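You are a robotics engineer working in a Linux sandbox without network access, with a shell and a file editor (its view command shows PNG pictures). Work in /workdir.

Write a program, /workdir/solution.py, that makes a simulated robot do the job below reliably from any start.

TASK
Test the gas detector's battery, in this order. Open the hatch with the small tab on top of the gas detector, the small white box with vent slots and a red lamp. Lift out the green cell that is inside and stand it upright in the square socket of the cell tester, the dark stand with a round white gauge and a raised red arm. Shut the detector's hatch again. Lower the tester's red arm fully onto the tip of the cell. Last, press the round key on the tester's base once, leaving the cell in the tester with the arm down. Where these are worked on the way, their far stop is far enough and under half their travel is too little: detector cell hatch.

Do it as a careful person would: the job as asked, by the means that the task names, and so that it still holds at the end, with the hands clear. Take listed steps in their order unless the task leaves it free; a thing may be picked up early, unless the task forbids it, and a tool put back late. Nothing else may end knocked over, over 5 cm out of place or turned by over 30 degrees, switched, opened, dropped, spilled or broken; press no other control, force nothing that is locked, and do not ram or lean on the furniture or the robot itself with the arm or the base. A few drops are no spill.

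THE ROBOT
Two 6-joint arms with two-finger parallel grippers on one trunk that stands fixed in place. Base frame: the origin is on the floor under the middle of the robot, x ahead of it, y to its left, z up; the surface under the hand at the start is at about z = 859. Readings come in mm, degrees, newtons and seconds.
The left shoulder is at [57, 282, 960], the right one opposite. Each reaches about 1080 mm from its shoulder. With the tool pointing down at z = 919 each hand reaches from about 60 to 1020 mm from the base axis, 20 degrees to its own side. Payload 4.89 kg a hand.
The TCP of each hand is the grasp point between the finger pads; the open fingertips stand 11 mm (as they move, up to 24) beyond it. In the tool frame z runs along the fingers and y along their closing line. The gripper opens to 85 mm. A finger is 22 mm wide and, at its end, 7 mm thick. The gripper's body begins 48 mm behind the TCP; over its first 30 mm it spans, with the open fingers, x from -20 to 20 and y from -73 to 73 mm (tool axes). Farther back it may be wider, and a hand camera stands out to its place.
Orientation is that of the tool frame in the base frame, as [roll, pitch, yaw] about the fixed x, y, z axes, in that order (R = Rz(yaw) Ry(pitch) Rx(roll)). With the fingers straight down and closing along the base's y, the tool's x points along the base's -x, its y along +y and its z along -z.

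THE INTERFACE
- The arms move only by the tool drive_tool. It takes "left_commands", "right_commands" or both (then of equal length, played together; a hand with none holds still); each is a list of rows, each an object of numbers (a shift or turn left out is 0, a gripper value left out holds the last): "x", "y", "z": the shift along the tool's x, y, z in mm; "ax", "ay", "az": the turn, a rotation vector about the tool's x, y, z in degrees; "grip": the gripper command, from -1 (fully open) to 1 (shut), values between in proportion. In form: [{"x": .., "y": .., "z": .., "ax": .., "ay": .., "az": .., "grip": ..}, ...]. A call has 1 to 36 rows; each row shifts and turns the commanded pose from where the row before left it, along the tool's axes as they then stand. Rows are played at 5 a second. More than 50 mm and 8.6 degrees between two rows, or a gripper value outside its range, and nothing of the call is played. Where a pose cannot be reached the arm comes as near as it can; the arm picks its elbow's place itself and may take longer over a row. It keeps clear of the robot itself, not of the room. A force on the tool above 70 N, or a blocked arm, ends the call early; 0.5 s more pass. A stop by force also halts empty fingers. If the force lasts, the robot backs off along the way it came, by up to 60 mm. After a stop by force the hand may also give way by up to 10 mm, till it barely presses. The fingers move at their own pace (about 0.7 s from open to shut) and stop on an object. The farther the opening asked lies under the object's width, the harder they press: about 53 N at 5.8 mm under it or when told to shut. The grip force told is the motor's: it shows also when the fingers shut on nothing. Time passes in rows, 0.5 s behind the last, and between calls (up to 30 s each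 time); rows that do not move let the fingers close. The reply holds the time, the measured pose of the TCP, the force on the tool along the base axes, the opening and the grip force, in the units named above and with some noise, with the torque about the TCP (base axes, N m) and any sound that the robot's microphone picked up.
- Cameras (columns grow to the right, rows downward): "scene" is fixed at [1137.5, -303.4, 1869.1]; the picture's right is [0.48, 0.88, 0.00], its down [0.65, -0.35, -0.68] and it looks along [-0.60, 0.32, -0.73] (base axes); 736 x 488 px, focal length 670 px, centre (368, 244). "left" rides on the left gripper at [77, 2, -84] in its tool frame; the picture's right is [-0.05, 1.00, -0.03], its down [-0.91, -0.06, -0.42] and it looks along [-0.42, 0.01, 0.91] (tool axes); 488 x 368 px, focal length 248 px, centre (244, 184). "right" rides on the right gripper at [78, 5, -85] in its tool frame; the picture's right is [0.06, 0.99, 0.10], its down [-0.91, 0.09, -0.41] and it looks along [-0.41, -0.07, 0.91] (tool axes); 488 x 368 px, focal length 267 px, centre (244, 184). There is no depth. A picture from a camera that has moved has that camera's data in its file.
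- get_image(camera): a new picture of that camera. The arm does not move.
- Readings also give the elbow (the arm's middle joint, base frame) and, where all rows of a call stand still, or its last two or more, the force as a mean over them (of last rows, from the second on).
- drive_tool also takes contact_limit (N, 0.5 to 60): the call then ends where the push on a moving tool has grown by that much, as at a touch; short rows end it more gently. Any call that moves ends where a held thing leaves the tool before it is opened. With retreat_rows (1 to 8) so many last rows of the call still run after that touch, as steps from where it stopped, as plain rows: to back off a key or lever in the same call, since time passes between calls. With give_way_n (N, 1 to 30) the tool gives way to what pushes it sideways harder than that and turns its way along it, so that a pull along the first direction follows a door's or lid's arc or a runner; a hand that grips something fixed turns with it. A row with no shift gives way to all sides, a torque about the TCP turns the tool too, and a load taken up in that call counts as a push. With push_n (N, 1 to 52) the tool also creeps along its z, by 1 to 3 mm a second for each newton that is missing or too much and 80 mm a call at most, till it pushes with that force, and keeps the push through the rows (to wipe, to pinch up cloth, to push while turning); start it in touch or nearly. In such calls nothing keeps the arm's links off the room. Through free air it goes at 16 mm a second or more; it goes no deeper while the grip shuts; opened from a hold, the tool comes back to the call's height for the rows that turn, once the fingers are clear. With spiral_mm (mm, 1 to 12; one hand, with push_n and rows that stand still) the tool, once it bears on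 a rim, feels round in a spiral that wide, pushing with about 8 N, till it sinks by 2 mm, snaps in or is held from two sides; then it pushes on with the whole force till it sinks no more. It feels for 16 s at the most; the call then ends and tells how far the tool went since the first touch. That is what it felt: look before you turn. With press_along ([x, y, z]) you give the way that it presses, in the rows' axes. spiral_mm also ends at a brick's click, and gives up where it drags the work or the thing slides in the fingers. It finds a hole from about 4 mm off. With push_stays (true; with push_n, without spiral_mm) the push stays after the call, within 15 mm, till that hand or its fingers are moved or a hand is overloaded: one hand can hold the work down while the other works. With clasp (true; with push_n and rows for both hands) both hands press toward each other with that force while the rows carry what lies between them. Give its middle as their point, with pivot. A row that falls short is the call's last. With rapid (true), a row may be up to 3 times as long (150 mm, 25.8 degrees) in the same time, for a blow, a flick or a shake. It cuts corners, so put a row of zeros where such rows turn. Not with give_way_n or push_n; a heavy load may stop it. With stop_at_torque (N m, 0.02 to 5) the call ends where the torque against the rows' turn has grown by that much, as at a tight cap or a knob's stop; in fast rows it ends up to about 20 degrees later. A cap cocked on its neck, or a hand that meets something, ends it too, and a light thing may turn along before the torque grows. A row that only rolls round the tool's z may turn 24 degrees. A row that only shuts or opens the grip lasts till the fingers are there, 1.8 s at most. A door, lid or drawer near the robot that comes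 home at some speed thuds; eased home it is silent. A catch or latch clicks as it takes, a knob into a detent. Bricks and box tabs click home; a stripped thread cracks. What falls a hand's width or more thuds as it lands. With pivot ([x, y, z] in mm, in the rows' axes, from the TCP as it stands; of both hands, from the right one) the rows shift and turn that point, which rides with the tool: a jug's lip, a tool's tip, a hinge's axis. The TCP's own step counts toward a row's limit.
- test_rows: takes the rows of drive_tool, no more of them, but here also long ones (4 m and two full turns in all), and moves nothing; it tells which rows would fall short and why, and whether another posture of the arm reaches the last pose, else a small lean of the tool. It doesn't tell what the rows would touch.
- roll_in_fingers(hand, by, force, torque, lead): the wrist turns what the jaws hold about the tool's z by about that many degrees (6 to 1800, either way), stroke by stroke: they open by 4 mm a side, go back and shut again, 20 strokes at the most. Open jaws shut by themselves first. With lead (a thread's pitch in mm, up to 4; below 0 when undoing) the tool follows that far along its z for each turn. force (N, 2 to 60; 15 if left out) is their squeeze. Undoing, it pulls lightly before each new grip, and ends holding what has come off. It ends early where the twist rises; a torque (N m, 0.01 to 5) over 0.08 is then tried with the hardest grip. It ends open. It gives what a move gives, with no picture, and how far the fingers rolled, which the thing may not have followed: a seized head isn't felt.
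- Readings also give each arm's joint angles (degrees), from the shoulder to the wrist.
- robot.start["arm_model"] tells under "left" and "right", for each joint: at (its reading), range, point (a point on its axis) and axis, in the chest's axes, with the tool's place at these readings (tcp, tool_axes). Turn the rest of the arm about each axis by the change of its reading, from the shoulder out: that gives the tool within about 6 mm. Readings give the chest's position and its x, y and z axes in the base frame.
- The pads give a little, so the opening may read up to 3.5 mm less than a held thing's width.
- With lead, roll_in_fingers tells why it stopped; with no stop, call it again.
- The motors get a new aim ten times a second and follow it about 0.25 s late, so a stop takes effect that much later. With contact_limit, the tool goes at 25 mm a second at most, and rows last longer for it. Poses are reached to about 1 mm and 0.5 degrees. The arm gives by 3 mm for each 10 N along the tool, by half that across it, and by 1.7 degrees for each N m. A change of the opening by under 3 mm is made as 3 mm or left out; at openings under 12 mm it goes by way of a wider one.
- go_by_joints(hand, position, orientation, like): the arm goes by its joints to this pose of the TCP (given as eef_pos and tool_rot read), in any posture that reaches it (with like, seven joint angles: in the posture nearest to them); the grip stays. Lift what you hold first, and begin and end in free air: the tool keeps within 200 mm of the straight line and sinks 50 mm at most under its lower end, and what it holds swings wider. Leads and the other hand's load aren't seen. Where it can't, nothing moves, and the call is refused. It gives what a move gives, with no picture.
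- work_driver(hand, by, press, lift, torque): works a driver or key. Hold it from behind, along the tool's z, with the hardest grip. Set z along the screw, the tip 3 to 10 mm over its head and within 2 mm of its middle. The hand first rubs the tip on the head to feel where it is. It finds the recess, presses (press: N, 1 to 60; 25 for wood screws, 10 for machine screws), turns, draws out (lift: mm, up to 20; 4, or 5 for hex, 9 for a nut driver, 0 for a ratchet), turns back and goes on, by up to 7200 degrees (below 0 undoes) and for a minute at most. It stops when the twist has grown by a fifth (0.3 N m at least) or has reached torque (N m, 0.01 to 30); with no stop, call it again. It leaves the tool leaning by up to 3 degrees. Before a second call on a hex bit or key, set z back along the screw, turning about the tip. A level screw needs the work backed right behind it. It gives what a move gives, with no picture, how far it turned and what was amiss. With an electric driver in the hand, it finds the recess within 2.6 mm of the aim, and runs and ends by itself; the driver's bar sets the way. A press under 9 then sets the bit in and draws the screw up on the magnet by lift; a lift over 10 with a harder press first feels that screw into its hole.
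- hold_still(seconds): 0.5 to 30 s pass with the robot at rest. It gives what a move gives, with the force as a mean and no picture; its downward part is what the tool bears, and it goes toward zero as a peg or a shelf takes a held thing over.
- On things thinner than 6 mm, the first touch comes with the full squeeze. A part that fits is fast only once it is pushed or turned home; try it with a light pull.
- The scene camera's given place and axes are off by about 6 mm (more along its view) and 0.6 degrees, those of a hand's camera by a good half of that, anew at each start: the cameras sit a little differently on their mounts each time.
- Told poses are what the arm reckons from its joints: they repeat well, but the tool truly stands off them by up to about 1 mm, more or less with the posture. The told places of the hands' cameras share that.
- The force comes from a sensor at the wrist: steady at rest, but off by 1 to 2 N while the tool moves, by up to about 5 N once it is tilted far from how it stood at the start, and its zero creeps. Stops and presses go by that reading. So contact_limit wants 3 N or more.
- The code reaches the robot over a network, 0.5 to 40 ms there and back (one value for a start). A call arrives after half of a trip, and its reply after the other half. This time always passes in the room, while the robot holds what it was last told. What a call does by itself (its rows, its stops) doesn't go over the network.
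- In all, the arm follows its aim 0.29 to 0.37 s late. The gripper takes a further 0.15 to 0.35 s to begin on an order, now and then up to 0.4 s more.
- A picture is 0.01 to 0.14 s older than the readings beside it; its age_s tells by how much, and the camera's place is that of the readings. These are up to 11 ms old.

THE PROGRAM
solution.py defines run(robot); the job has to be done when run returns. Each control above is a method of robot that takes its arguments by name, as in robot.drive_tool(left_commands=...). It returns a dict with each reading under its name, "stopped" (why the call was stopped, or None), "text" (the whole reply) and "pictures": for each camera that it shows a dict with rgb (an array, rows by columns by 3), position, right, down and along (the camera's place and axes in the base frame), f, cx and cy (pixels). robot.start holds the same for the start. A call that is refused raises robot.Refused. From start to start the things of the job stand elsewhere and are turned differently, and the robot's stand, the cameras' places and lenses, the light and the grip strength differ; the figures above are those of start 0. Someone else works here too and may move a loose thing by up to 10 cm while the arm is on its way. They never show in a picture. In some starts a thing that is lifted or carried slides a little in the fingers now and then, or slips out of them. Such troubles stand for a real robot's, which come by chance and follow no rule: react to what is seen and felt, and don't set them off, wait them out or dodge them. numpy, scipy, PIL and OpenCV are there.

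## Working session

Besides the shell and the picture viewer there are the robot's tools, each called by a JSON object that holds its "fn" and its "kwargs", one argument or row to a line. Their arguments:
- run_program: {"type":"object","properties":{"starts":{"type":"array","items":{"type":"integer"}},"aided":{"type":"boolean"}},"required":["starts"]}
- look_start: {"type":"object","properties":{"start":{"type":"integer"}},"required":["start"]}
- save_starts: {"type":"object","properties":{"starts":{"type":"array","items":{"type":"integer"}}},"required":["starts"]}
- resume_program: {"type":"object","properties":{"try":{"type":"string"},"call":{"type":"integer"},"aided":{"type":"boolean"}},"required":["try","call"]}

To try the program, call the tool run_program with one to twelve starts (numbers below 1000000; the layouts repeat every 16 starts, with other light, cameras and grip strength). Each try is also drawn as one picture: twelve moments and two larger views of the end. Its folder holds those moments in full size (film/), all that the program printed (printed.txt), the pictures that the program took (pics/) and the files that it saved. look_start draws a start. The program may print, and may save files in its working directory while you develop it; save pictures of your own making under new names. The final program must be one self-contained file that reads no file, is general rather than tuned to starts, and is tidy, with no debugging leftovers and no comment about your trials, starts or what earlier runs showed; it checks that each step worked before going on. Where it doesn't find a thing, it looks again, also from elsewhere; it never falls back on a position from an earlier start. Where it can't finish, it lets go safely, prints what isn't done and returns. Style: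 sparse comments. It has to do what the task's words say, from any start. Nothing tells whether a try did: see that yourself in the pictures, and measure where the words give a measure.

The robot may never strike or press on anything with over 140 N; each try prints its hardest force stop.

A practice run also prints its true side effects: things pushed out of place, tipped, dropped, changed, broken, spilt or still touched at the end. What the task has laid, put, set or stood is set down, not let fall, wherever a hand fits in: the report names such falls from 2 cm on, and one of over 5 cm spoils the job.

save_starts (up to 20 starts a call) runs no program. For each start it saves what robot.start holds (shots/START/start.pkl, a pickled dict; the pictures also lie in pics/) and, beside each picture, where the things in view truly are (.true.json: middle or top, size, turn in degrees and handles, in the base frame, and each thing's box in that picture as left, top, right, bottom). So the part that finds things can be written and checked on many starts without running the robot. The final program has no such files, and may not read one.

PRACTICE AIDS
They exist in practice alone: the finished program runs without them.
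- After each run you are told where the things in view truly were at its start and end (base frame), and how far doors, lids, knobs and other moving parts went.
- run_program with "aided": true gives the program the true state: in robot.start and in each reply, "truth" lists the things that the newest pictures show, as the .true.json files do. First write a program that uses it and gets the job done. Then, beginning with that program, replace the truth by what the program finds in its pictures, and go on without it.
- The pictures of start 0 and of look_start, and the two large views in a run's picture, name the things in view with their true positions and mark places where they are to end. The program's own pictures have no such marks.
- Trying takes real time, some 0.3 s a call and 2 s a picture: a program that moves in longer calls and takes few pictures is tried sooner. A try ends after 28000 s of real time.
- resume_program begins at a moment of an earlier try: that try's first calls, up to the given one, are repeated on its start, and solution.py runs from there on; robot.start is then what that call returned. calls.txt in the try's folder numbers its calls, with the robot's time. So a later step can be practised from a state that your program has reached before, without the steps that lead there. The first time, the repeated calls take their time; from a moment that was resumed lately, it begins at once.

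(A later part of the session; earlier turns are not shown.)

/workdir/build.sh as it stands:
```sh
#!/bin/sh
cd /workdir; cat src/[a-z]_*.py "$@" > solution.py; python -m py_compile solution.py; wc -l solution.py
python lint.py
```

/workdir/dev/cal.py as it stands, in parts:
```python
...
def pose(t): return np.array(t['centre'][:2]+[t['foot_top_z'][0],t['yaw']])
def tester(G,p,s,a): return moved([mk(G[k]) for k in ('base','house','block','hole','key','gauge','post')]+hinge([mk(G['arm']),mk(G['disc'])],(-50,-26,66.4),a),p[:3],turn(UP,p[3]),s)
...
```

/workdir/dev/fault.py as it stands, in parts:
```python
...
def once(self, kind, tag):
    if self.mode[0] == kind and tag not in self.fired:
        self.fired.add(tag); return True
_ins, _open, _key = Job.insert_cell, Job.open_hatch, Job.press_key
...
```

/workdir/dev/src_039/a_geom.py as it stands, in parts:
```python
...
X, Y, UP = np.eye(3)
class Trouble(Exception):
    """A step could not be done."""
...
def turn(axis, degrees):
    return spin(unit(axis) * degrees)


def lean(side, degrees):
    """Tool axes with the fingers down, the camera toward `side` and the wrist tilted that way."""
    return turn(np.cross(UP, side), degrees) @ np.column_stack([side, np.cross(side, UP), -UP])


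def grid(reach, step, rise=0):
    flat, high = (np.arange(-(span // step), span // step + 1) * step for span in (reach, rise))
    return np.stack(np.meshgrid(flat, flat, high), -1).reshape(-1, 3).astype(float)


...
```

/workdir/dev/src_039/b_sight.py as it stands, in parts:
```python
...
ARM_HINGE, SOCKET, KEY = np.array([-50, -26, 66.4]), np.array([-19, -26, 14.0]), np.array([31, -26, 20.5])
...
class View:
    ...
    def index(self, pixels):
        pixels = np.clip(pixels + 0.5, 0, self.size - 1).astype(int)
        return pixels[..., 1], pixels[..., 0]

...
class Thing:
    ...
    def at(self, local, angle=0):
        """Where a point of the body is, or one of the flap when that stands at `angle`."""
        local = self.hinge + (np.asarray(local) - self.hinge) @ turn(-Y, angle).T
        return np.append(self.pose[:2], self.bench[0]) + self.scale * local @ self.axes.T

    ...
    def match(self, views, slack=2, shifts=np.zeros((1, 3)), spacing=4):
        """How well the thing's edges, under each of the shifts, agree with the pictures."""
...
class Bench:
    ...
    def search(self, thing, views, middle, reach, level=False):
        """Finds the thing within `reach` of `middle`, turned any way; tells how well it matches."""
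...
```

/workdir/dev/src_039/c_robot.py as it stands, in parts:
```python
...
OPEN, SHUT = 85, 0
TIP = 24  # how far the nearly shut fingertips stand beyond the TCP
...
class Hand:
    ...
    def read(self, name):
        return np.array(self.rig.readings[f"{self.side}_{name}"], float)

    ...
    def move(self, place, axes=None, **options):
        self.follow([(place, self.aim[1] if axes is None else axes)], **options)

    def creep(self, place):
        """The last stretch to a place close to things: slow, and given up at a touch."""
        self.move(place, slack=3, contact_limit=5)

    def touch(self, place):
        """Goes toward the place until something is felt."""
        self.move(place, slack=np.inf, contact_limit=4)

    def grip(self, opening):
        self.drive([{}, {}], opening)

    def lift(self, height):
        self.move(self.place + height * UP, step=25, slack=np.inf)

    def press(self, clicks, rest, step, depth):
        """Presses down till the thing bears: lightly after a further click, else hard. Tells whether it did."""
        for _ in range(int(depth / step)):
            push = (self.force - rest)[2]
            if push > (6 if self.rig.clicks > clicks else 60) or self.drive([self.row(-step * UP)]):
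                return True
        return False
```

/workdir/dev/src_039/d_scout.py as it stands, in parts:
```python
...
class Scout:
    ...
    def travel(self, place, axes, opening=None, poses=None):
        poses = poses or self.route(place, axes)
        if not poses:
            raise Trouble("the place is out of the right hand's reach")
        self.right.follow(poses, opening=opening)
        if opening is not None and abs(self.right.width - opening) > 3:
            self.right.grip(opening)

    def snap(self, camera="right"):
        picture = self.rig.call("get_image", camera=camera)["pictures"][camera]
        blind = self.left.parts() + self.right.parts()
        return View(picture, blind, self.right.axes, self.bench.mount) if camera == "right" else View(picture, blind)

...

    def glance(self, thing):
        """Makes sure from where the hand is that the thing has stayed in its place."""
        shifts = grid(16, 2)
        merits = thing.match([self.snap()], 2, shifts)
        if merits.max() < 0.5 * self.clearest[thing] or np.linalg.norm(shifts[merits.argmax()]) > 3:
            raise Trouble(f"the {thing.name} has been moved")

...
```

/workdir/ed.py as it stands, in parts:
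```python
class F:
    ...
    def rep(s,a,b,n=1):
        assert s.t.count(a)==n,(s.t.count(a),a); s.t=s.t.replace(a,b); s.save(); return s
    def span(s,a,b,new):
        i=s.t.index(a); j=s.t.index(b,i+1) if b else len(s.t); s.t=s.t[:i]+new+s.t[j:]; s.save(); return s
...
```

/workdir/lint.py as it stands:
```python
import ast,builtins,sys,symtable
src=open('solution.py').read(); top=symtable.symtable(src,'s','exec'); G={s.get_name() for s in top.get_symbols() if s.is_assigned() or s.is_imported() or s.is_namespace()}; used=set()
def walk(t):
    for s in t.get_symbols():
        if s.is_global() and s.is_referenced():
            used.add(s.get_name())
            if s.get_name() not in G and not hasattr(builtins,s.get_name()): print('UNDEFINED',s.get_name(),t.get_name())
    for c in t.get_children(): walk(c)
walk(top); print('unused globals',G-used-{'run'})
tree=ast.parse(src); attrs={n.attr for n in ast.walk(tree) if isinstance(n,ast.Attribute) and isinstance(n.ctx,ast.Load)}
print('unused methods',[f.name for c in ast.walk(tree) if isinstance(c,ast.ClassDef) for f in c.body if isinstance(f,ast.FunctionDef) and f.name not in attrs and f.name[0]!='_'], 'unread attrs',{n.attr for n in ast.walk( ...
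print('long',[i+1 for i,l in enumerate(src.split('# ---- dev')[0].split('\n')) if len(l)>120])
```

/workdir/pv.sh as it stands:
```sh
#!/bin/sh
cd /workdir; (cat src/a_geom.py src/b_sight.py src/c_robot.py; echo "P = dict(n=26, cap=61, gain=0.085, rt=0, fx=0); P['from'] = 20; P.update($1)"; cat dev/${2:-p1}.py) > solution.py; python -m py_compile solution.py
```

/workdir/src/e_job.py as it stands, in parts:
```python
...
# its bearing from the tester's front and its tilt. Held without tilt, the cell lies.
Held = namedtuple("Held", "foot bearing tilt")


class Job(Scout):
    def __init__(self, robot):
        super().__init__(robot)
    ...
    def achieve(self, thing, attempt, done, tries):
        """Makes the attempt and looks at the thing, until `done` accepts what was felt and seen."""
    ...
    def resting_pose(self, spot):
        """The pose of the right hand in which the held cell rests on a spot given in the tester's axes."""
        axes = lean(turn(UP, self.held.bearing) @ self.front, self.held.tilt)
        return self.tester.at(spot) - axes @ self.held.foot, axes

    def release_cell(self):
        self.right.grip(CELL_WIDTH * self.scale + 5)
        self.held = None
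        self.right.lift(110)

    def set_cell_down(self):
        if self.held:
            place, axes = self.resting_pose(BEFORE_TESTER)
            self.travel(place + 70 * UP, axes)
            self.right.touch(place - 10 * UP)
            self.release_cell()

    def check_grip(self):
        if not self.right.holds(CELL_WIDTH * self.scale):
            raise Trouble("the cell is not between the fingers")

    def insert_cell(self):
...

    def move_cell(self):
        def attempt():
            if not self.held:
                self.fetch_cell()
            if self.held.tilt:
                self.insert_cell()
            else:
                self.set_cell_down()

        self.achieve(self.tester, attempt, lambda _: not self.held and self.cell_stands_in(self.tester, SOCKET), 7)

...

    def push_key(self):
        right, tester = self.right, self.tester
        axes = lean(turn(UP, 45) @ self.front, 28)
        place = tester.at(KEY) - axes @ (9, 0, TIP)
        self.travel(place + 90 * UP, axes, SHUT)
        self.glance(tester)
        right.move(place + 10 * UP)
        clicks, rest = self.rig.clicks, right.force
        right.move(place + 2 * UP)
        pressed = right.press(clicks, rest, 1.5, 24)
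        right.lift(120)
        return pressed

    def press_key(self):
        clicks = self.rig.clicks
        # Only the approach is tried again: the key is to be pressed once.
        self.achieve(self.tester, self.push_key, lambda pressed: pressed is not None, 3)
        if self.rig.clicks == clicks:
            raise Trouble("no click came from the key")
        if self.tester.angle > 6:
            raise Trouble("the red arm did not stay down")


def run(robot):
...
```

```bash
cd /workdir && cat dev/fault.py; cat ed.py; sed -n '/^class Thing/,/^class Bench/p' src/b_sight.py
```

```text
import os
MODE = {200: ("drop", .6), 202: ("drop", .7), 203: ("drop", .8), 204: ("drop", .5), 205: ("drop", .35), 135: ("drop", .4)}
KEYS = {205: [652.0, 411.0, 1055.0], 140: [508.0, 236.0, 1171.0], 201: [518.0, 214.0, 1092.0], 137: [525.0, 196.0, 1118.0], 203: [508.0, 236.0, 1222.0], 15: [537.0, 336.0, 1194.0], 134: [497.0, 259.0, 1186.0], 143: [537.0, 350.0, 1189.0], 135: [418.0, 225.0, 1283.0], 129: [503.0, 248.0, 1238.0], 133: [523.0, 201.0, 1156.0], 130: [533.0, 173.0, 1188.0], 200: [646.0, 183.0, 1051.0], 131: [546.0, 125.0, 1132.0], 136: [531.0, 180.0, 1089.0], 202: [667.0, 302.0, 1047.0], 141: [501.0, 355.0, 1054.0], 132: [406.0, 246.0, 1270.0], 204: [496.0, 260.0, 1245.0]}
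_init = Job.__init__
def init(self, robot):
    _init(self, robot)
    p = np.array(robot.start["left_eef_pos"])
    n = min(KEYS, key=lambda k: np.linalg.norm(p - KEYS[k]))
    self.mode = MODE.get(n, (None, 0)) if np.linalg.norm(p - KEYS[n]) < 2 else (None, 0)
    print("fault", self.mode); self.fired = set()
Job.__init__ = init
def once(self, kind, tag):
    if self.mode[0] == kind and tag not in self.fired:
        self.fired.add(tag); return True
_ins, _open, _key = Job.insert_cell, Job.open_hatch, Job.press_key
def insert_cell(self):
    right, k = self.right, self.mode[1]
    if once(self, "drop", 0):
        goal, axes = self.resting_pose(SOCKET)
        right.move(right.place + k * (goal - right.place) * (1, 1, 0), axes if k > 0.4 else None)
        right.drive([{}] * 4, 30); right.grip(SHUT)
    if once(self, "slide", 0):
        goal, axes = self.resting_pose(SOCKET)
        self.held.foot[:] += k * np.cross(UP, axes[:, 1]) @ axes
    if once(self, "moved", 0):
        self.tester.pose[:3] += k * np.array([-70, -40, 12])
    if self.mode[0] == "giveup": raise Trouble("test")
    try: return _ins(self)
    finally: self.snap()
def open_hatch(self):
    if once(self, "moved", 1): self.detector.pose[:3] += self.mode[1] * np.array([-60, 70, -20])
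    return _open(self)
def press_key(self):
    if once(self, "moved", 2): self.tester.pose[:3] += self.mode[1] * np.array([20, -10, 3])
    return _key(self)
Job.insert_cell, Job.open_hatch, Job.press_key = insert_cell, open_hatch, press_key
class F:
    def __init__(s,n): s.n='/workdir/src/'+n; s.t=open(s.n).read()
    def rep(s,a,b,n=1):
        assert s.t.count(a)==n,(s.t.count(a),a); s.t=s.t.replace(a,b); s.save(); return s
    def span(s,a,b,new):
        i=s.t.index(a); j=s.t.index(b,i+1) if b else len(s.t); s.t=s.t[:i]+new+s.t[j:]; s.save(); return s
    def save(s): open(s.n,'w').write(s.t)
class Thing:
    """A body with a hinged flap. `pose` is x, y, yaw and the flap's angle; `bench` is height and scale.

    At its `spots` the thing stands out from the bench by its `tone`.
    """

    def __init__(self, name, bench, pose, body, flap=(), hinge=np.zeros(3), tone=None, spots=()):
        self.name, self.bench, self.pose = name, bench, pose
        self.body, self.flap, self.hinge, self.tone, self.spots = body, flap, hinge, tone, spots

    @property
    def scale(self):
        return self.bench[1]

    @property
    def angle(self):
        return self.pose[3]

    @property
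    def axes(self):
        return turn(UP, self.pose[2])

    def at(self, local, angle=0):
        """Where a point of the body is, or one of the flap when that stands at `angle`."""
        local = self.hinge + (np.asarray(local) - self.hinge) @ turn(-Y, angle).T
        return np.append(self.pose[:2], self.bench[0]) + self.scale * local @ self.axes.T

    def parts(self):
        return (moved(self.body, self.at((0, 0, 0)), self.axes, self.scale)
                + moved(self.flap, self.at((0, 0, 0), self.angle), self.axes @ turn(-Y, self.angle), self.scale))

    def way_to(self, point):
        """The shortest level way from the thing's base to the point."""
        local, half = (point - self.at((0, 0, 0))) @ self.axes, self.scale * self.body[0].half
        return self.axes @ (local - np.clip(local, -half, half)) * (1, 1, 0)

    def match(self, views, slack=2, shifts=np.zeros((1, 3)), spacing=4):
        """How well the thing's edges, under each of the shifts, agree with the pictures."""
        parts, total, count = self.parts(), np.zeros(len(shifts)), 100 / spacing
        for view in views:
            points, normals, _ = view.edges(parts, spacing)
            total += view.edge_strength(view.project(points + shifts[:, None]), normals, slack).sum(1)
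            count += len(points)
        return total / count

    def guesses(self, views, middle, reach):
        """The likeliest poses within `reach` of `middle`: first by tone against the surroundings, then by edges."""
        masks, near, tiles = [(self.tone(view.rgb), view.unblocked()) for view in views], grid(30, 5), []
        ring = [turn(UP, a) @ (90, 0, 40) for a in range(0, 360, 30)]

        def mean_tone(spots):
            total = seen = 0
            for view, (tone, unblocked) in zip(views, masks):
                pixels = view.project(self.at(spots) + near[:, None])
                index = view.index(pixels)
                shown = view.holds(pixels) & unblocked[index]
                total, seen = total + (shown * tone[index]).mean(1), seen + shown.mean(1)
            return total / (seen + 0.01), np.minimum(seen, 1)

        def contrast(spots):
            inside, seen = mean_tone(spots)
            return (inside - around) * seen

        for self.pose[:2] in grid(reach + 32, 65)[:, :2] + middle[:2]:
            around, _ = mean_tone(ring)
            if contrast([(0, 0, 14), (0, 0, 30)]).max() > 15:
                for self.pose[2] in range(0, 360, 8):
                    tiles.append((contrast(self.spots), self.pose.copy()))
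        poses = []
        for stands_out, self.pose[:] in sorted(tiles, key=lambda tile: -tile[0].max())[:max(reach, 150)]:
            merit = self.match(views, 3, near, 12) * np.clip(stands_out / 40, 0, 1)
            poses.append((merit.max(), self.pose + np.append(near[merit.argmax()], 0)))
        return distinct(poses, 14)[:6]

    def nudge(self, views, shifts, turns, slack):
        """Takes the best of the poses close to the present one."""
        yaw, merits = self.pose[2], []
        for self.pose[2] in yaw + np.array(turns):
            merits.append(self.match(views, slack, shifts, 8))
        best_turn, best_shift = np.unravel_index(np.argmax(merits), np.shape(merits))
        self.pose[2] = yaw + turns[best_turn]
        self.pose[:2] += shifts[best_shift, :2]
        self.bench[0] += shifts[best_shift, 2]

    def scan_flap(self, views):
        merits = {}
        for self.pose[3] in range(0, 133, 3):
            merits[self.angle] = self.match(views, shifts=grid(1, 1)).max()
        self.pose[3] = max(merits, key=merits.get)


class Bench:
```

```bash
cd /workdir && python - <<'EOF'
import glob, re, numpy as np, collections
D = collections.defaultdict(list)
for f in sorted(glob.glob("runs/0[34]*/log.txt")):
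    last = {}
    for l in open(f):
        m = re.search(r" ([LR]) p\[.* E\[([^\]]*)\][\d.]+$", l)
        if not m or " ; " in l: continue
        e = np.array(m.group(2).split(), float); h = m.group(1)
        if "'contact_limit': 5" in l and "TOUCH" not in l and h in last:
            D[l.split()[1].split("/")[-1] + h].append((last[h], e))
        last[h] = e
np.set_printoptions(precision=2, suppress=True)
for k, v in D.items():
    v = np.array(v); r = lambda a: np.sqrt((a ** 2).mean(0))
    print(k, len(v), "now", r(v[:, 1]), np.abs(v[:, 1]).max(0), "anchored", r(v[:, 1] - v[:, 0]), np.abs(v[:, 1] - v[:, 0]).max(0))
EOF
```

```text
steadyL 55 now [0.52 0.44 0.48] [1.4 0.9 1.5] anchored [0.38 0.37 0.43] [0.9 1.  1.2]
unlatchR 25 now [0.4  0.43 0.58] [0.7 0.9 1.9] anchored [0.39 0.3  0.41] [0.7 0.6 0.9]
swingR 96 now [0.64 0.51 0.77] [1.5 1.4 1.8] anchored [0.36 0.31 0.39] [1.  0.8 1. ]
pinch_cellR 30 now [0.67 0.75 0.9 ] [1.6 1.9 1.8] anchored [0.45 0.43 0.34] [0.9 0.8 0.9]
sweep_armR 23 now [0.43 0.42 0.62] [1.1 0.7 1. ] anchored [0.36 0.25 0.38] [0.6 0.5 0.8]
```

```bash
cd /workdir && python - <<'EOF'
from ed import F
F('c_robot.py').span("    def creep(self, place):", "    def grip(self, opening):", '''    def touch(self, place, limit=4, slack=np.inf):
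        """Goes slowly toward the place, reckoned from the measured one, until something is felt."""
        self.aim = self.place, self.aim[1]
        self.move(place, slack=slack, contact_limit=limit)

    def creep(self, place):
        """The last stretch to a place close to things, given up at a touch."""
        self.touch(place, 5, slack=3)

''')
F('d_scout.py').rep("def glance(self, thing):", "def glance(self, thing, leeway=3):").rep("merits.argmax()]) > 3:", "merits.argmax()]) > leeway:")
e = F('e_job.py')
e.rep('''Held = namedtuple("Held", "foot bearing tilt")
''', '''Held = namedtuple("Held", "foot bearing tilt")

# Where the socket is felt for: along the pads, where the cell may have slid, and across them.
DABS = sorted(product(range(-8, 9, 2), (-2, 0, 2)), key=lambda dab: np.hypot(dab[0], 1.8 * dab[1]))
''')
e.span("    def insert_cell(self):", "    def move_cell(self):", '''    def insert_cell(self):
        """Dabs for the socket, as rubbing over its rim would drag the light tester along."""
        right, (seated, axes) = self.right, self.resting_pose(SOCKET)
        self.travel(seated + 90 * UP, axes)
        self.check_grip()
        self.glance(self.tester)
        right.creep(seated + 42 * UP)
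        for along, across in DABS:
            spot = seated + along * np.cross(UP, axes[:, 1]) + across * axes[:, 1]
            right.creep(np.append(spot[:2], right.place[2]))
            right.touch(spot - 5 * UP)
            self.check_grip()
            self.glance(self.tester, 8)
            if right.place[2] < seated[2] + 13:
                self.release_cell()
                return
            right.lift(6)
        self.set_cell_down()
        raise Trouble("the cell did not go into the socket")

''')
e.span("    def push_key(self):", "        if self.rig.clicks == clicks:", '''    def push_key(self):
        """Presses where the key was last seen, and returns that place."""
        right, key = self.right, self.tester.at(KEY)
        axes = lean(turn(UP, 45) @ self.front, 28)
        place = key - axes @ (9, 0, TIP)
        self.travel(place + 90 * UP, axes, SHUT)
        self.glance(self.tester)
        right.creep(place + 10 * UP)
        clicks, rest = self.rig.clicks, right.force
        right.move(place + 2 * UP)
        right.press(clicks, rest, 1.5, 24)
        right.lift(120)
        return key

    def press_key(self):
        clicks = self.rig.clicks

        def maybe_pressed(key):
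            return self.rig.clicks > clicks or key is not None and np.linalg.norm(key - self.tester.at(KEY)) < 18

        # The key is to be pressed once, so only a sure miss is made up for.
        self.achieve(self.tester, self.push_key, maybe_pressed, 3)
''')
EOF
cat > dev/gl.py <<'EOF'

_glance = Job.glance
def glance(self, thing, leeway=3):
    if leeway > 3:
        shifts = grid(16, 2); m = thing.match([self.snap()], 2, shifts)
        print("dab", np.round((self.right.place - self.resting_pose(SOCKET)[0]) @ self.tester.axes, 1), "%.2f" % (m.max() / self.clearest[thing]), shifts[m.argmax()][:2], end="; ")
    return _glance(self, thing, leeway)
Job.glance = glance
EOF
./build.sh dev/gl.py dev/wrap.py
```

```text
1197 solution.py
unused globals {'sys'}
unused methods [] unread attrs set()
long [1147]
```

{"fn": "run_program", "kwargs": {
  "starts": [141,31250,135,143,18503,650001],
  "aided": true
}}

```text
start 141: the program ran to its end; ended at 252 s after 203 calls; force stops 0; side effects: none; picture: runs/048_start141/film.png
truly, at the start (base frame, mm): detector cell hatch middle [363.0, 131.0, 861.0], turned to -0.0 degrees (shut 0.0, open 130.0); rechargeable cell middle [365.0, 139.0, 843.0], turned 75.0 degrees; tester bay top [381.0, 0.0, 805.0], turned -82.0 degrees; tester contact arm middle [376.0, 39.0, 874.0], turned to 115.8 degrees (shut 0.0, open 120.0); cell test key middle [387.0, -45.0, 808.0], slid to -0.0 (shut 0.0, open 3.0); charger contact bar middle [759.0, -91.0, 857.0], turned to -0.0 degrees (shut 0.0, open 110.0); detector test key middle [378.0, 185.0, 873.0], slid to -0.0 (shut 0.0, open 3.0); cell charger middle [762.0, -91.0, 810.0], turned -87.0 degrees; ink pad middle [555.0, 216.0, 798.0], turned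 -85.0 degrees; cell charger plug middle [903.0, -58.0, 956.0], turned -87.0 degrees; cell tester middle [407.0, -14.0, 836.0], turned -82.0 degrees; changeover card middle [498.0, 37.0, 792.0], turned -84.0 degrees; gas detector middle [373.0, 165.0, 831.0], turned -105.0 degrees; cleaned stamp middle [475.0, 132.0, 823.0], turned -92.0 degrees; cell charger cord middle [869.0, -70.0, 835.0]; key card coder middle [771.0, -275.0, 808.0], turned -87.0 degrees
truly, at the end (base frame, mm): detector cell hatch middle [362.0, 128.0, 861.0], turned to -0.0 degrees (shut 0.0, open 130.0); rechargeable cell middle [381.0, 1.0, 828.0], turned 20.0 degrees; tester bay top [381.0, 1.0, 805.0], turned -82.0 degrees; tester contact arm middle [381.0, 6.0, 854.0], turned to -0.0 degrees (shut 0.0, open 120.0); cell test key middle [388.0, -45.0, 808.0], slid to -0.0 (shut 0.0, open 3.0); cell tester middle [407.0, -14.0, 836.0], turned -82.0 degrees; detector test key middle [376.0, 182.0, 873.0], slid to -0.0 (shut 0.0, open 3.0); changeover card middle [498.0, 37.0, 792.0], turned -84.0 degrees; gas detector middle [371.0, 163.0, 831.0], turned -105.0 degrees; cleaned stamp middle [475.0, 132.0, 823.0], turned -92.0 degrees; ink pad middle [555.0, 216.0, 798.0], turned -85.0 degrees; door key card middle [489.0, -330.0, 792.0], turned -89.0 degrees; door key card middle [549.0, -329.0, 792.0], turned -86.0 degrees; cotton guest napkin middle [651.0, 783.0, 802.0], its own corners [[785.0, 626.0, 801.0], [769.0, 940.0, 803.0], [527.0, 936.0, 802.0], [542.0, 622.0, 802.0]], 100% lying open; charger contact bar middle [759.0, -91.0, 857.0], turned to -0.0 degrees (shut 0.0, open 110.0); door key card middle [610.0, -328.0, 792.0], turned -88.0 degrees
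truly, parts that move: detector cell hatch turns from 0 (shut) to 130 (open) degrees: -0 at the start, -0 to 130 on the way, -0 at the end; tester contact arm turns from 0 (shut) to 120 (open) degrees: 115.8 at the start, -0 to 115.8 on the way, -0 at the end; cell test key slides from 0 (shut) to 3 (open) mm: -0 at the start, -0 to 2.8 on the way, -0 at the end; charger contact bar turns from 0 (shut) to 110 (open) degrees: -0 at the start, -0 to -0 on the way, -0 at the end; detector test key slides from 0 (shut) to 3 (open) mm: -0 at the start, -0 to -0 on the way, -0 at the end; card write key slides from 0 (shut) to 3 (open) mm: -0 at the start, -0 to -0 on the way, -0 at the end
dab [-0.6  0.5  0.3] 0.76 [0. 0.]; The cell has been tested.

start 31250: the program ran to its end; ended at 341 s after 263 calls; force stops 0; side effects: none; picture: runs/048_start31250/film.png
truly, at the start (base frame, mm): detector cell hatch middle [434.0, 82.0, 911.0], turned to -0.0 degrees (shut 0.0, open 130.0); tester bay top [438.0, -97.0, 853.0], turned -73.0 degrees; tester contact arm middle [426.0, -57.0, 924.0], turned to 120.0 degrees (shut 0.0, open 120.0); cell test key middle [452.0, -143.0, 856.0], slid to -0.0 (shut 0.0, open 3.0); ink pad middle [644.0, 146.0, 845.0], turned -87.0 degrees; detector test key middle [450.0, 137.0, 923.0], slid to -0.0 (shut 0.0, open 3.0); cell tester middle [467.0, -107.0, 884.0], turned -73.0 degrees; cleaned stamp middle [553.0, 63.0, 872.0], turned -94.0 degrees; door key card middle [554.0, -413.0, 840.0], turned -91.0 degrees; gas detector middle [444.0, 117.0, 879.0], turned -106.0 degrees; door key card middle [616.0, -414.0, 840.0], turned -88.0 degrees; wrapped lavender soap middle [554.0, -512.0, 847.0], turned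 -89.0 degrees; door key card middle [685.0, -415.0, 840.0], turned -89.0 degrees; changeover card middle [575.0, -36.0, 840.0], turned -86.0 degrees; wrapped lavender soap middle [616.0, -512.0, 847.0], turned -88.0 degrees; guest shower gel bottle middle [553.0, -571.0, 880.0], turned -90.0 degrees
truly, at the end (base frame, mm): detector cell hatch middle [433.0, 79.0, 911.0], turned to -0.0 degrees (shut 0.0, open 130.0); rechargeable cell middle [437.0, -97.0, 877.0], turned 18.0 degrees; tester bay top [438.0, -97.0, 853.0], turned -73.0 degrees; tester contact arm middle [436.0, -92.0, 903.0], turned to -0.0 degrees (shut 0.0, open 120.0); cell test key middle [452.0, -143.0, 856.0], slid to -0.0 (shut 0.0, open 3.0); cell tester middle [467.0, -107.0, 884.0], turned -73.0 degrees; detector test key middle [449.0, 135.0, 923.0], slid to -0.0 (shut 0.0, open 3.0); changeover card middle [575.0, -36.0, 840.0], turned -86.0 degrees; gas detector middle [443.0, 115.0, 879.0], turned -106.0 degrees; cleaned stamp middle [553.0, 63.0, 872.0], turned -94.0 degrees; shampoo drawer middle [477.0, -24.0, 691.0], slid to 0.0 (shut 0.0, open 379.0); door key card middle [554.0, -413.0, 840.0], turned -91.0 degrees; ink pad middle [644.0, 146.0, 845.0], turned -87.0 degrees; door key card middle [616.0, -414.0, 840.0], turned -88.0 degrees
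truly, parts that move: detector cell hatch turns from 0 (shut) to 130 (open) degrees: -0 at the start, -0 to 130 on the way, -0 at the end; tester contact arm turns from 0 (shut) to 120 (open) degrees: 120 at the start, -0 to 120 on the way, -0 at the end; cell test key slides from 0 (shut) to 3 (open) mm: -0 at the start, -0 to 2.9 on the way, -0 at the end; detector test key slides from 0 (shut) to 3 (open) mm: -0 at the start, -0 to -0 on the way, -0 at the end; shampoo drawer slides from 0 (shut) to 379 (open) mm: 0 at the start, 0 to 0 on the way, 0 at the end; charger contact bar turns from 0 (shut) to 110 (open) degrees: -0 at the start, -0 to -0 on the way, -0 at the end; soaps drawer slides from 0 (shut) to 379 (open) mm: 0 at the start, 0 to 0 on the way, 0 at the end
dab [ 0.3  0.  -0.1] 0.80 [0. 0.]; The cell has been tested.

start 135: the program ran to its end; ended at 287 s after 256 calls; force stops 0; side effects: none; picture: runs/048_start135/film.png
truly, at the start (base frame, mm): detector cell hatch middle [779.0, 101.0, 1051.0], turned to -0.0 degrees (shut 0.0, open 130.0); tester bay top [756.0, -61.0, 988.0], turned -100.0 degrees; tester contact arm middle [764.0, -17.0, 1065.0], turned to 120.0 degrees (shut 0.0, open 120.0); cell test key middle [747.0, -113.0, 992.0], slid to -0.0 (shut 0.0, open 3.0); cell tester middle [779.0, -85.0, 1023.0], turned -100.0 degrees; detector test key middle [786.0, 164.0, 1065.0], slid to -0.0 (shut 0.0, open 3.0)
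truly, at the end (base frame, mm): detector cell hatch middle [778.0, 94.0, 1051.0], turned to -0.0 degrees (shut 0.0, open 130.0); rechargeable cell middle [756.0, -61.0, 1014.0], turned 1.0 degrees; tester bay top [756.0, -61.0, 988.0], turned -100.0 degrees; tester contact arm middle [757.0, -55.0, 1043.0], turned to -0.0 degrees (shut 0.0, open 120.0); cell test key middle [747.0, -113.0, 992.0], slid to -0.0 (shut 0.0, open 3.0); cell tester middle [779.0, -85.0, 1023.0], turned -100.0 degrees; detector test key middle [785.0, 157.0, 1065.0], slid to -0.0 (shut 0.0, open 3.0); changeover card middle [904.0, -35.0, 974.0], turned -91.0 degrees; gas detector middle [783.0, 135.0, 1017.0], turned -96.0 degrees; cleaned stamp middle [890.0, 75.0, 1009.0], turned -99.0 degrees; ink pad middle [994.0, 157.0, 979.0], turned -92.0 degrees; shampoo drawer middle [802.0, -13.0, 802.0], slid to 0.0 (shut 0.0, open 399.0)
truly, parts that move: detector cell hatch turns from 0 (shut) to 130 (open) degrees: -0 at the start, -0 to 129.7 on the way, -0 at the end; tester contact arm turns from 0 (shut) to 120 (open) degrees: 120 at the start, -0 to 120 on the way, -0 at the end; cell test key slides from 0 (shut) to 3 (open) mm: -0 at the start, -0 to 3.1 on the way, -0 at the end; detector test key slides from 0 (shut) to 3 (open) mm: -0 at the start, -0 to -0 on the way, -0 at the end; shampoo drawer slides from 0 (shut) to 399 (open) mm: 0 at the start, 0 to 0 on the way, 0 at the end; shower gel drawer slides from 0 (shut) to 399 (open) mm: 0 at the start, 0 to 0 on the way, 0 at the end
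dab [0.1 0.1 0.1] 0.79 [0. 0.]; The cell has been tested.

start 143: the program ran to its end; ended at 271 s after 208 calls; force stops 0; side effects: none; picture: runs/048_start143/film.png
truly, at the start (base frame, mm): detector cell hatch middle [436.0, 124.0, 944.0], turned to -0.0 degrees (shut 0.0, open 130.0); tester bay top [474.0, -30.0, 887.0], turned -79.0 degrees; tester contact arm middle [466.0, 7.0, 958.0], turned to 111.8 degrees (shut 0.0, open 120.0); cell test key middle [483.0, -76.0, 891.0], slid to -0.0 (shut 0.0, open 3.0); cell tester middle [500.0, -43.0, 919.0], turned -79.0 degrees; detector test key middle [451.0, 179.0, 956.0], slid to -0.0 (shut 0.0, open 3.0); gas detector middle [446.0, 159.0, 913.0], turned -105.0 degrees; changeover card middle [586.0, 24.0, 874.0], turned -84.0 degrees; ink pad middle [642.0, 205.0, 879.0], turned -85.0 degrees; cleaned stamp middle [562.0, 121.0, 906.0], turned -92.0 degrees; door key card middle [579.0, -347.0, 875.0], turned -89.0 degrees; door key card middle [640.0, -346.0, 875.0], turned -85.0 degrees; door key card middle [701.0, -344.0, 875.0], turned -87.0 degrees
truly, at the end (base frame, mm): detector cell hatch middle [435.0, 123.0, 944.0], turned to -0.0 degrees (shut 0.0, open 130.0); rechargeable cell middle [474.0, -31.0, 911.0], turned 24.0 degrees; tester bay top [474.0, -30.0, 887.0], turned -79.0 degrees; tester contact arm middle [473.0, -25.0, 937.0], turned to -0.0 degrees (shut 0.0, open 120.0); cell test key middle [483.0, -76.0, 891.0], slid to -0.0 (shut 0.0, open 3.0); cell tester middle [501.0, -43.0, 919.0], turned -79.0 degrees; detector test key middle [450.0, 178.0, 956.0], slid to -0.0 (shut 0.0, open 3.0); changeover card middle [586.0, 24.0, 874.0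], turned -84.0 degrees; gas detector middle [444.0, 158.0, 913.0], turned -105.0 degrees; cleaned stamp middle [562.0, 121.0, 906.0], turned -92.0 degrees; shampoo drawer middle [496.0, 32.0, 720.0], slid to 0.0 (shut 0.0, open 346.0); ink pad middle [642.0, 205.0, 879.0], turned -85.0 degrees; door key card middle [640.0, -346.0, 875.0], turned -85.0 degrees; charger contact bar middle [850.0, -103.0, 940.0], turned to -0.0 degrees (shut 0.0, open 110.0); door key card middle [701.0, -344.0, 875.0], turned -87.0 degrees
truly, parts that move: detector cell hatch turns from 0 (shut) to 130 (open) degrees: -0 at the start, -0 to 130 on the way, -0 at the end; tester contact arm turns from 0 (shut) to 120 (open) degrees: 111.8 at the start, -0 to 111.9 on the way, -0 at the end; cell test key slides from 0 (shut) to 3 (open) mm: -0 at the start, -0 to 2.8 on the way, -0 at the end; detector test key slides from 0 (shut) to 3 (open) mm: -0 at the start, -0 to -0 on the way, -0 at the end; shampoo drawer slides from 0 (shut) to 346 (open) mm: 0 at the start, 0 to 0 on the way, 0 at the end; charger contact bar turns from 0 (shut) to 110 (open) degrees: -0 at the start, -0 to -0 on the way, -0 at the end; soaps drawer slides from 0 (shut) to 346 (open) mm: 0 at the start, 0 to 0 on the way, 0 at the end
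dab [-0.1 -0.8 22.7] 0.80 [0. 0.]; dab [ 0.1  1.9 -0.1] 0.75 [0. 0.]; The cell has been tested.

start 18503: the program ran to its end; ended at 300 s after 282 calls; force stops 0; side effects: none; picture: runs/048_start18503/film.png
truly, at the start (base frame, mm): detector cell hatch middle [779.0, 101.0, 1051.0], turned to -0.0 degrees (shut 0.0, open 130.0); tester bay top [756.0, -61.0, 988.0], turned -100.0 degrees; tester contact arm middle [764.0, -17.0, 1065.0], turned to 120.0 degrees (shut 0.0, open 120.0); cell test key middle [747.0, -113.0, 992.0], slid to -0.0 (shut 0.0, open 3.0); detector test key middle [786.0, 164.0, 1065.0], slid to -0.0 (shut 0.0, open 3.0); gas detector middle [783.0, 141.0, 1017.0], turned -97.0 degrees; cell tester middle [779.0, -85.0, 1023.0], turned -100.0 degrees
truly, at the end (base frame, mm): detector cell hatch middle [779.0, 96.0, 1051.0], turned to -0.0 degrees (shut 0.0, open 130.0); rechargeable cell middle [755.0, -62.0, 1014.0], turned 3.0 degrees; tester bay top [756.0, -61.0, 988.0], turned -100.0 degrees; tester contact arm middle [757.0, -55.0, 1043.0], turned to -0.0 degrees (shut 0.0, open 120.0); cell test key middle [747.0, -113.0, 992.0], slid to -0.0 (shut 0.0, open 3.0); cell tester middle [779.0, -85.0, 1023.0], turned -100.0 degrees; detector test key middle [787.0, 159.0, 1065.0], slid to -0.0 (shut 0.0, open 3.0); changeover card middle [904.0, -35.0, 974.0], turned -91.0 degrees; gas detector middle [784.0, 136.0, 1017.0], turned -97.0 degrees; cleaned stamp middle [890.0, 75.0, 1009.0], turned -99.0 degrees; shampoo drawer middle [802.0, -13.0, 802.0], slid to 0.0 (shut 0.0, open 399.0); ink pad middle [994.0, 157.0, 979.0], turned -92.0 degrees
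truly, parts that move: detector cell hatch turns from 0 (shut) to 130 (open) degrees: -0 at the start, -0 to 130 on the way, -0 at the end; tester contact arm turns from 0 (shut) to 120 (open) degrees: 120 at the start, 0 to 120 on the way, -0 at the end; cell test key slides from 0 (shut) to 3 (open) mm: -0 at the start, -0 to 3.1 on the way, -0 at the end; detector test key slides from 0 (shut) to 3 (open) mm: -0 at the start, -0 to -0 on the way, -0 at the end; shampoo drawer slides from 0 (shut) to 399 (open) mm: 0 at the start, 0 to 0 on the way, 0 at the end; shower gel drawer slides from 0 (shut) to 399 (open) mm: 0 at the start, 0 to 0 on the way, 0 at the end
dab [-0.2 -0.2  0.4] 0.74 [0. 0.]; The cell has been tested.

start 650001: the program ran to its end; ended at 272 s after 207 calls; force stops 0; side effects: none; picture: runs/048_start650001/film.png
truly, at the start (base frame, mm): detector cell hatch middle [471.0, 124.0, 957.0], turned to -0.0 degrees (shut 0.0, open 130.0); tester bay top [486.0, -28.0, 895.0], turned -108.0 degrees; tester contact arm middle [499.0, 15.0, 971.0], turned to 120.0 degrees (shut 0.0, open 120.0); cell test key middle [470.0, -77.0, 898.0], slid to -0.0 (shut 0.0, open 3.0); detector test key middle [452.0, 184.0, 971.0], slid to -0.0 (shut 0.0, open 3.0); gas detector middle [459.0, 163.0, 923.0], turned -72.0 degrees; cleaned stamp middle [589.0, 124.0, 915.0], turned -93.0 degrees; cell tester middle [505.0, -55.0, 929.0], turned -108.0 degrees; ink pad middle [684.0, 215.0, 886.0], turned -86.0 degrees; changeover card middle [614.0, 17.0, 880.0], turned -85.0 degrees
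truly, at the end (base frame, mm): detector cell hatch middle [473.0, 121.0, 957.0], turned to -0.0 degrees (shut 0.0, open 130.0); rechargeable cell middle [486.0, -28.0, 921.0], turned -6.0 degrees; tester bay top [485.0, -28.0, 895.0], turned -108.0 degrees; tester contact arm middle [487.0, -22.0, 949.0], turned to -0.0 degrees (shut 0.0, open 120.0); cell test key middle [470.0, -77.0, 898.0], slid to -0.0 (shut 0.0, open 3.0); cell tester middle [504.0, -55.0, 929.0], turned -108.0 degrees; detector test key middle [454.0, 181.0, 971.0], slid to -0.0 (shut 0.0, open 3.0); gas detector middle [461.0, 160.0, 923.0], turned -72.0 degrees; changeover card middle [614.0, 17.0, 880.0], turned -85.0 degrees; cleaned stamp middle [589.0, 124.0, 915.0], turned -93.0 degrees; ink pad middle [684.0, 215.0, 886.0], turned -86.0 degrees; door key card middle [595.0, -391.0, 881.0], turned -91.0 degrees
truly, parts that move: detector cell hatch turns from 0 (shut) to 130 (open) degrees: -0 at the start, -0 to 130 on the way, -0 at the end; tester contact arm turns from 0 (shut) to 120 (open) degrees: 120 at the start, -0 to 120 on the way, -0 at the end; cell test key slides from 0 (shut) to 3 (open) mm: -0 at the start, -0 to 3.1 on the way, -0 at the end; detector test key slides from 0 (shut) to 3 (open) mm: -0 at the start, -0 to -0 on the way, -0 at the end; charger contact bar turns from 0 (shut) to 110 (open) degrees: -0 at the start, -0 to -0 on the way, -0 at the end
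dab [-0.2  0.1  0.2] 0.80 [0. 0.]; The cell has been tested.
```

```bash
cd /workdir && for s in 18503 135; do awk '$1+0>0{print $2}' runs/048_start$s/log.txt | cut -d/ -f1,2 | uniq -c | tr '\n' ' ' | tr -s ' '; echo; grep -c test_rows runs/048_start$s/calls.txt; done
python - <<'EOF'
t = open("dev/fault.py").read()
head = t[:t.index("_ins, _open")]
import re
head = re.sub(r"MODE = .*", 'MODE = {200: ("slide", 5), 202: ("slide", -7), 203: ("late", (-14, 20, 0)), 204: ("slide", 13), 205: ("late", (20, -45, 0))}', head)
open("dev/fault2.py", "w").write(head + '''_ins, _key, _gl = Job.insert_cell, Job.press_key, Job.glance
def late(self, tag):
    if once(self, "late", tag):
        self.tester.pose[:2] -= (self.tester.axes @ self.mode[1])[:2]; self.skip = True
def glance2(self, thing, leeway=3):
    if getattr(self, "skip", False): self.skip = False; return
    return _gl(self, thing, leeway)
def insert_cell(self):
    if once(self, "slide", 0):
        goal, axes = self.resting_pose(SOCKET)
        self.held.foot[:] += self.mode[1] * np.cross(UP, axes[:, 1]) @ axes
    late(self, 0)
    return _ins(self)
def press_key(self):
    late(self, 1)
    return _key(self)
Job.insert_cell, Job.press_key, Job.glance = insert_cell, press_key, glance2
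''')
EOF
./build.sh dev/gl.py dev/fault2.py dev/wrap.py
```

```text
 6 find_things/find_tester 3 find_things/find_detector 42 open_hatch/take_hold 2 open_hatch/track 7 open_hatch/swing 2 open_hatch/track 7 open_hatch/swing 2 open_hatch/track 7 move_cell/fetch_cell 6 move_cell/insert_cell 2 move_cell/track 2 shut_hatch/track 7 shut_hatch/swing 2 shut_hatch/track 7 shut_hatch/swing 2 shut_hatch/track 15 shut_hatch/press_hatch 2 shut_hatch/track 1 shut_hatch/return_detector 3 shut_hatch/let_go 10 lower_arm/sweep_arm 2 lower_arm/track 8 press_key/push_key 2 press_key/track 1 stand_clear/withdraw 1 stand_clear/let_go 
90
 6 find_things/find_tester 3 find_things/find_detector 43 open_hatch/take_hold 2 open_hatch/track 7 open_hatch/swing 2 open_hatch/track 7 open_hatch/swing 2 open_hatch/track 7 move_cell/fetch_cell 6 move_cell/insert_cell 2 move_cell/track 2 shut_hatch/track 8 shut_hatch/swing 2 shut_hatch/track 7 shut_hatch/swing 2 shut_hatch/track 5 shut_hatch/press_hatch 2 shut_hatch/track 1 shut_hatch/return_detector 3 shut_hatch/let_go 9 lower_arm/sweep_arm 2 lower_arm/track 9 press_key/push_key 2 press_key/track 1 stand_clear/withdraw 1 stand_clear/let_go 
72
1230 solution.py
unused globals {'os', 'sys'}
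unused methods [] unread attrs {'skip'}
long [1147, 1153, 1154]
```

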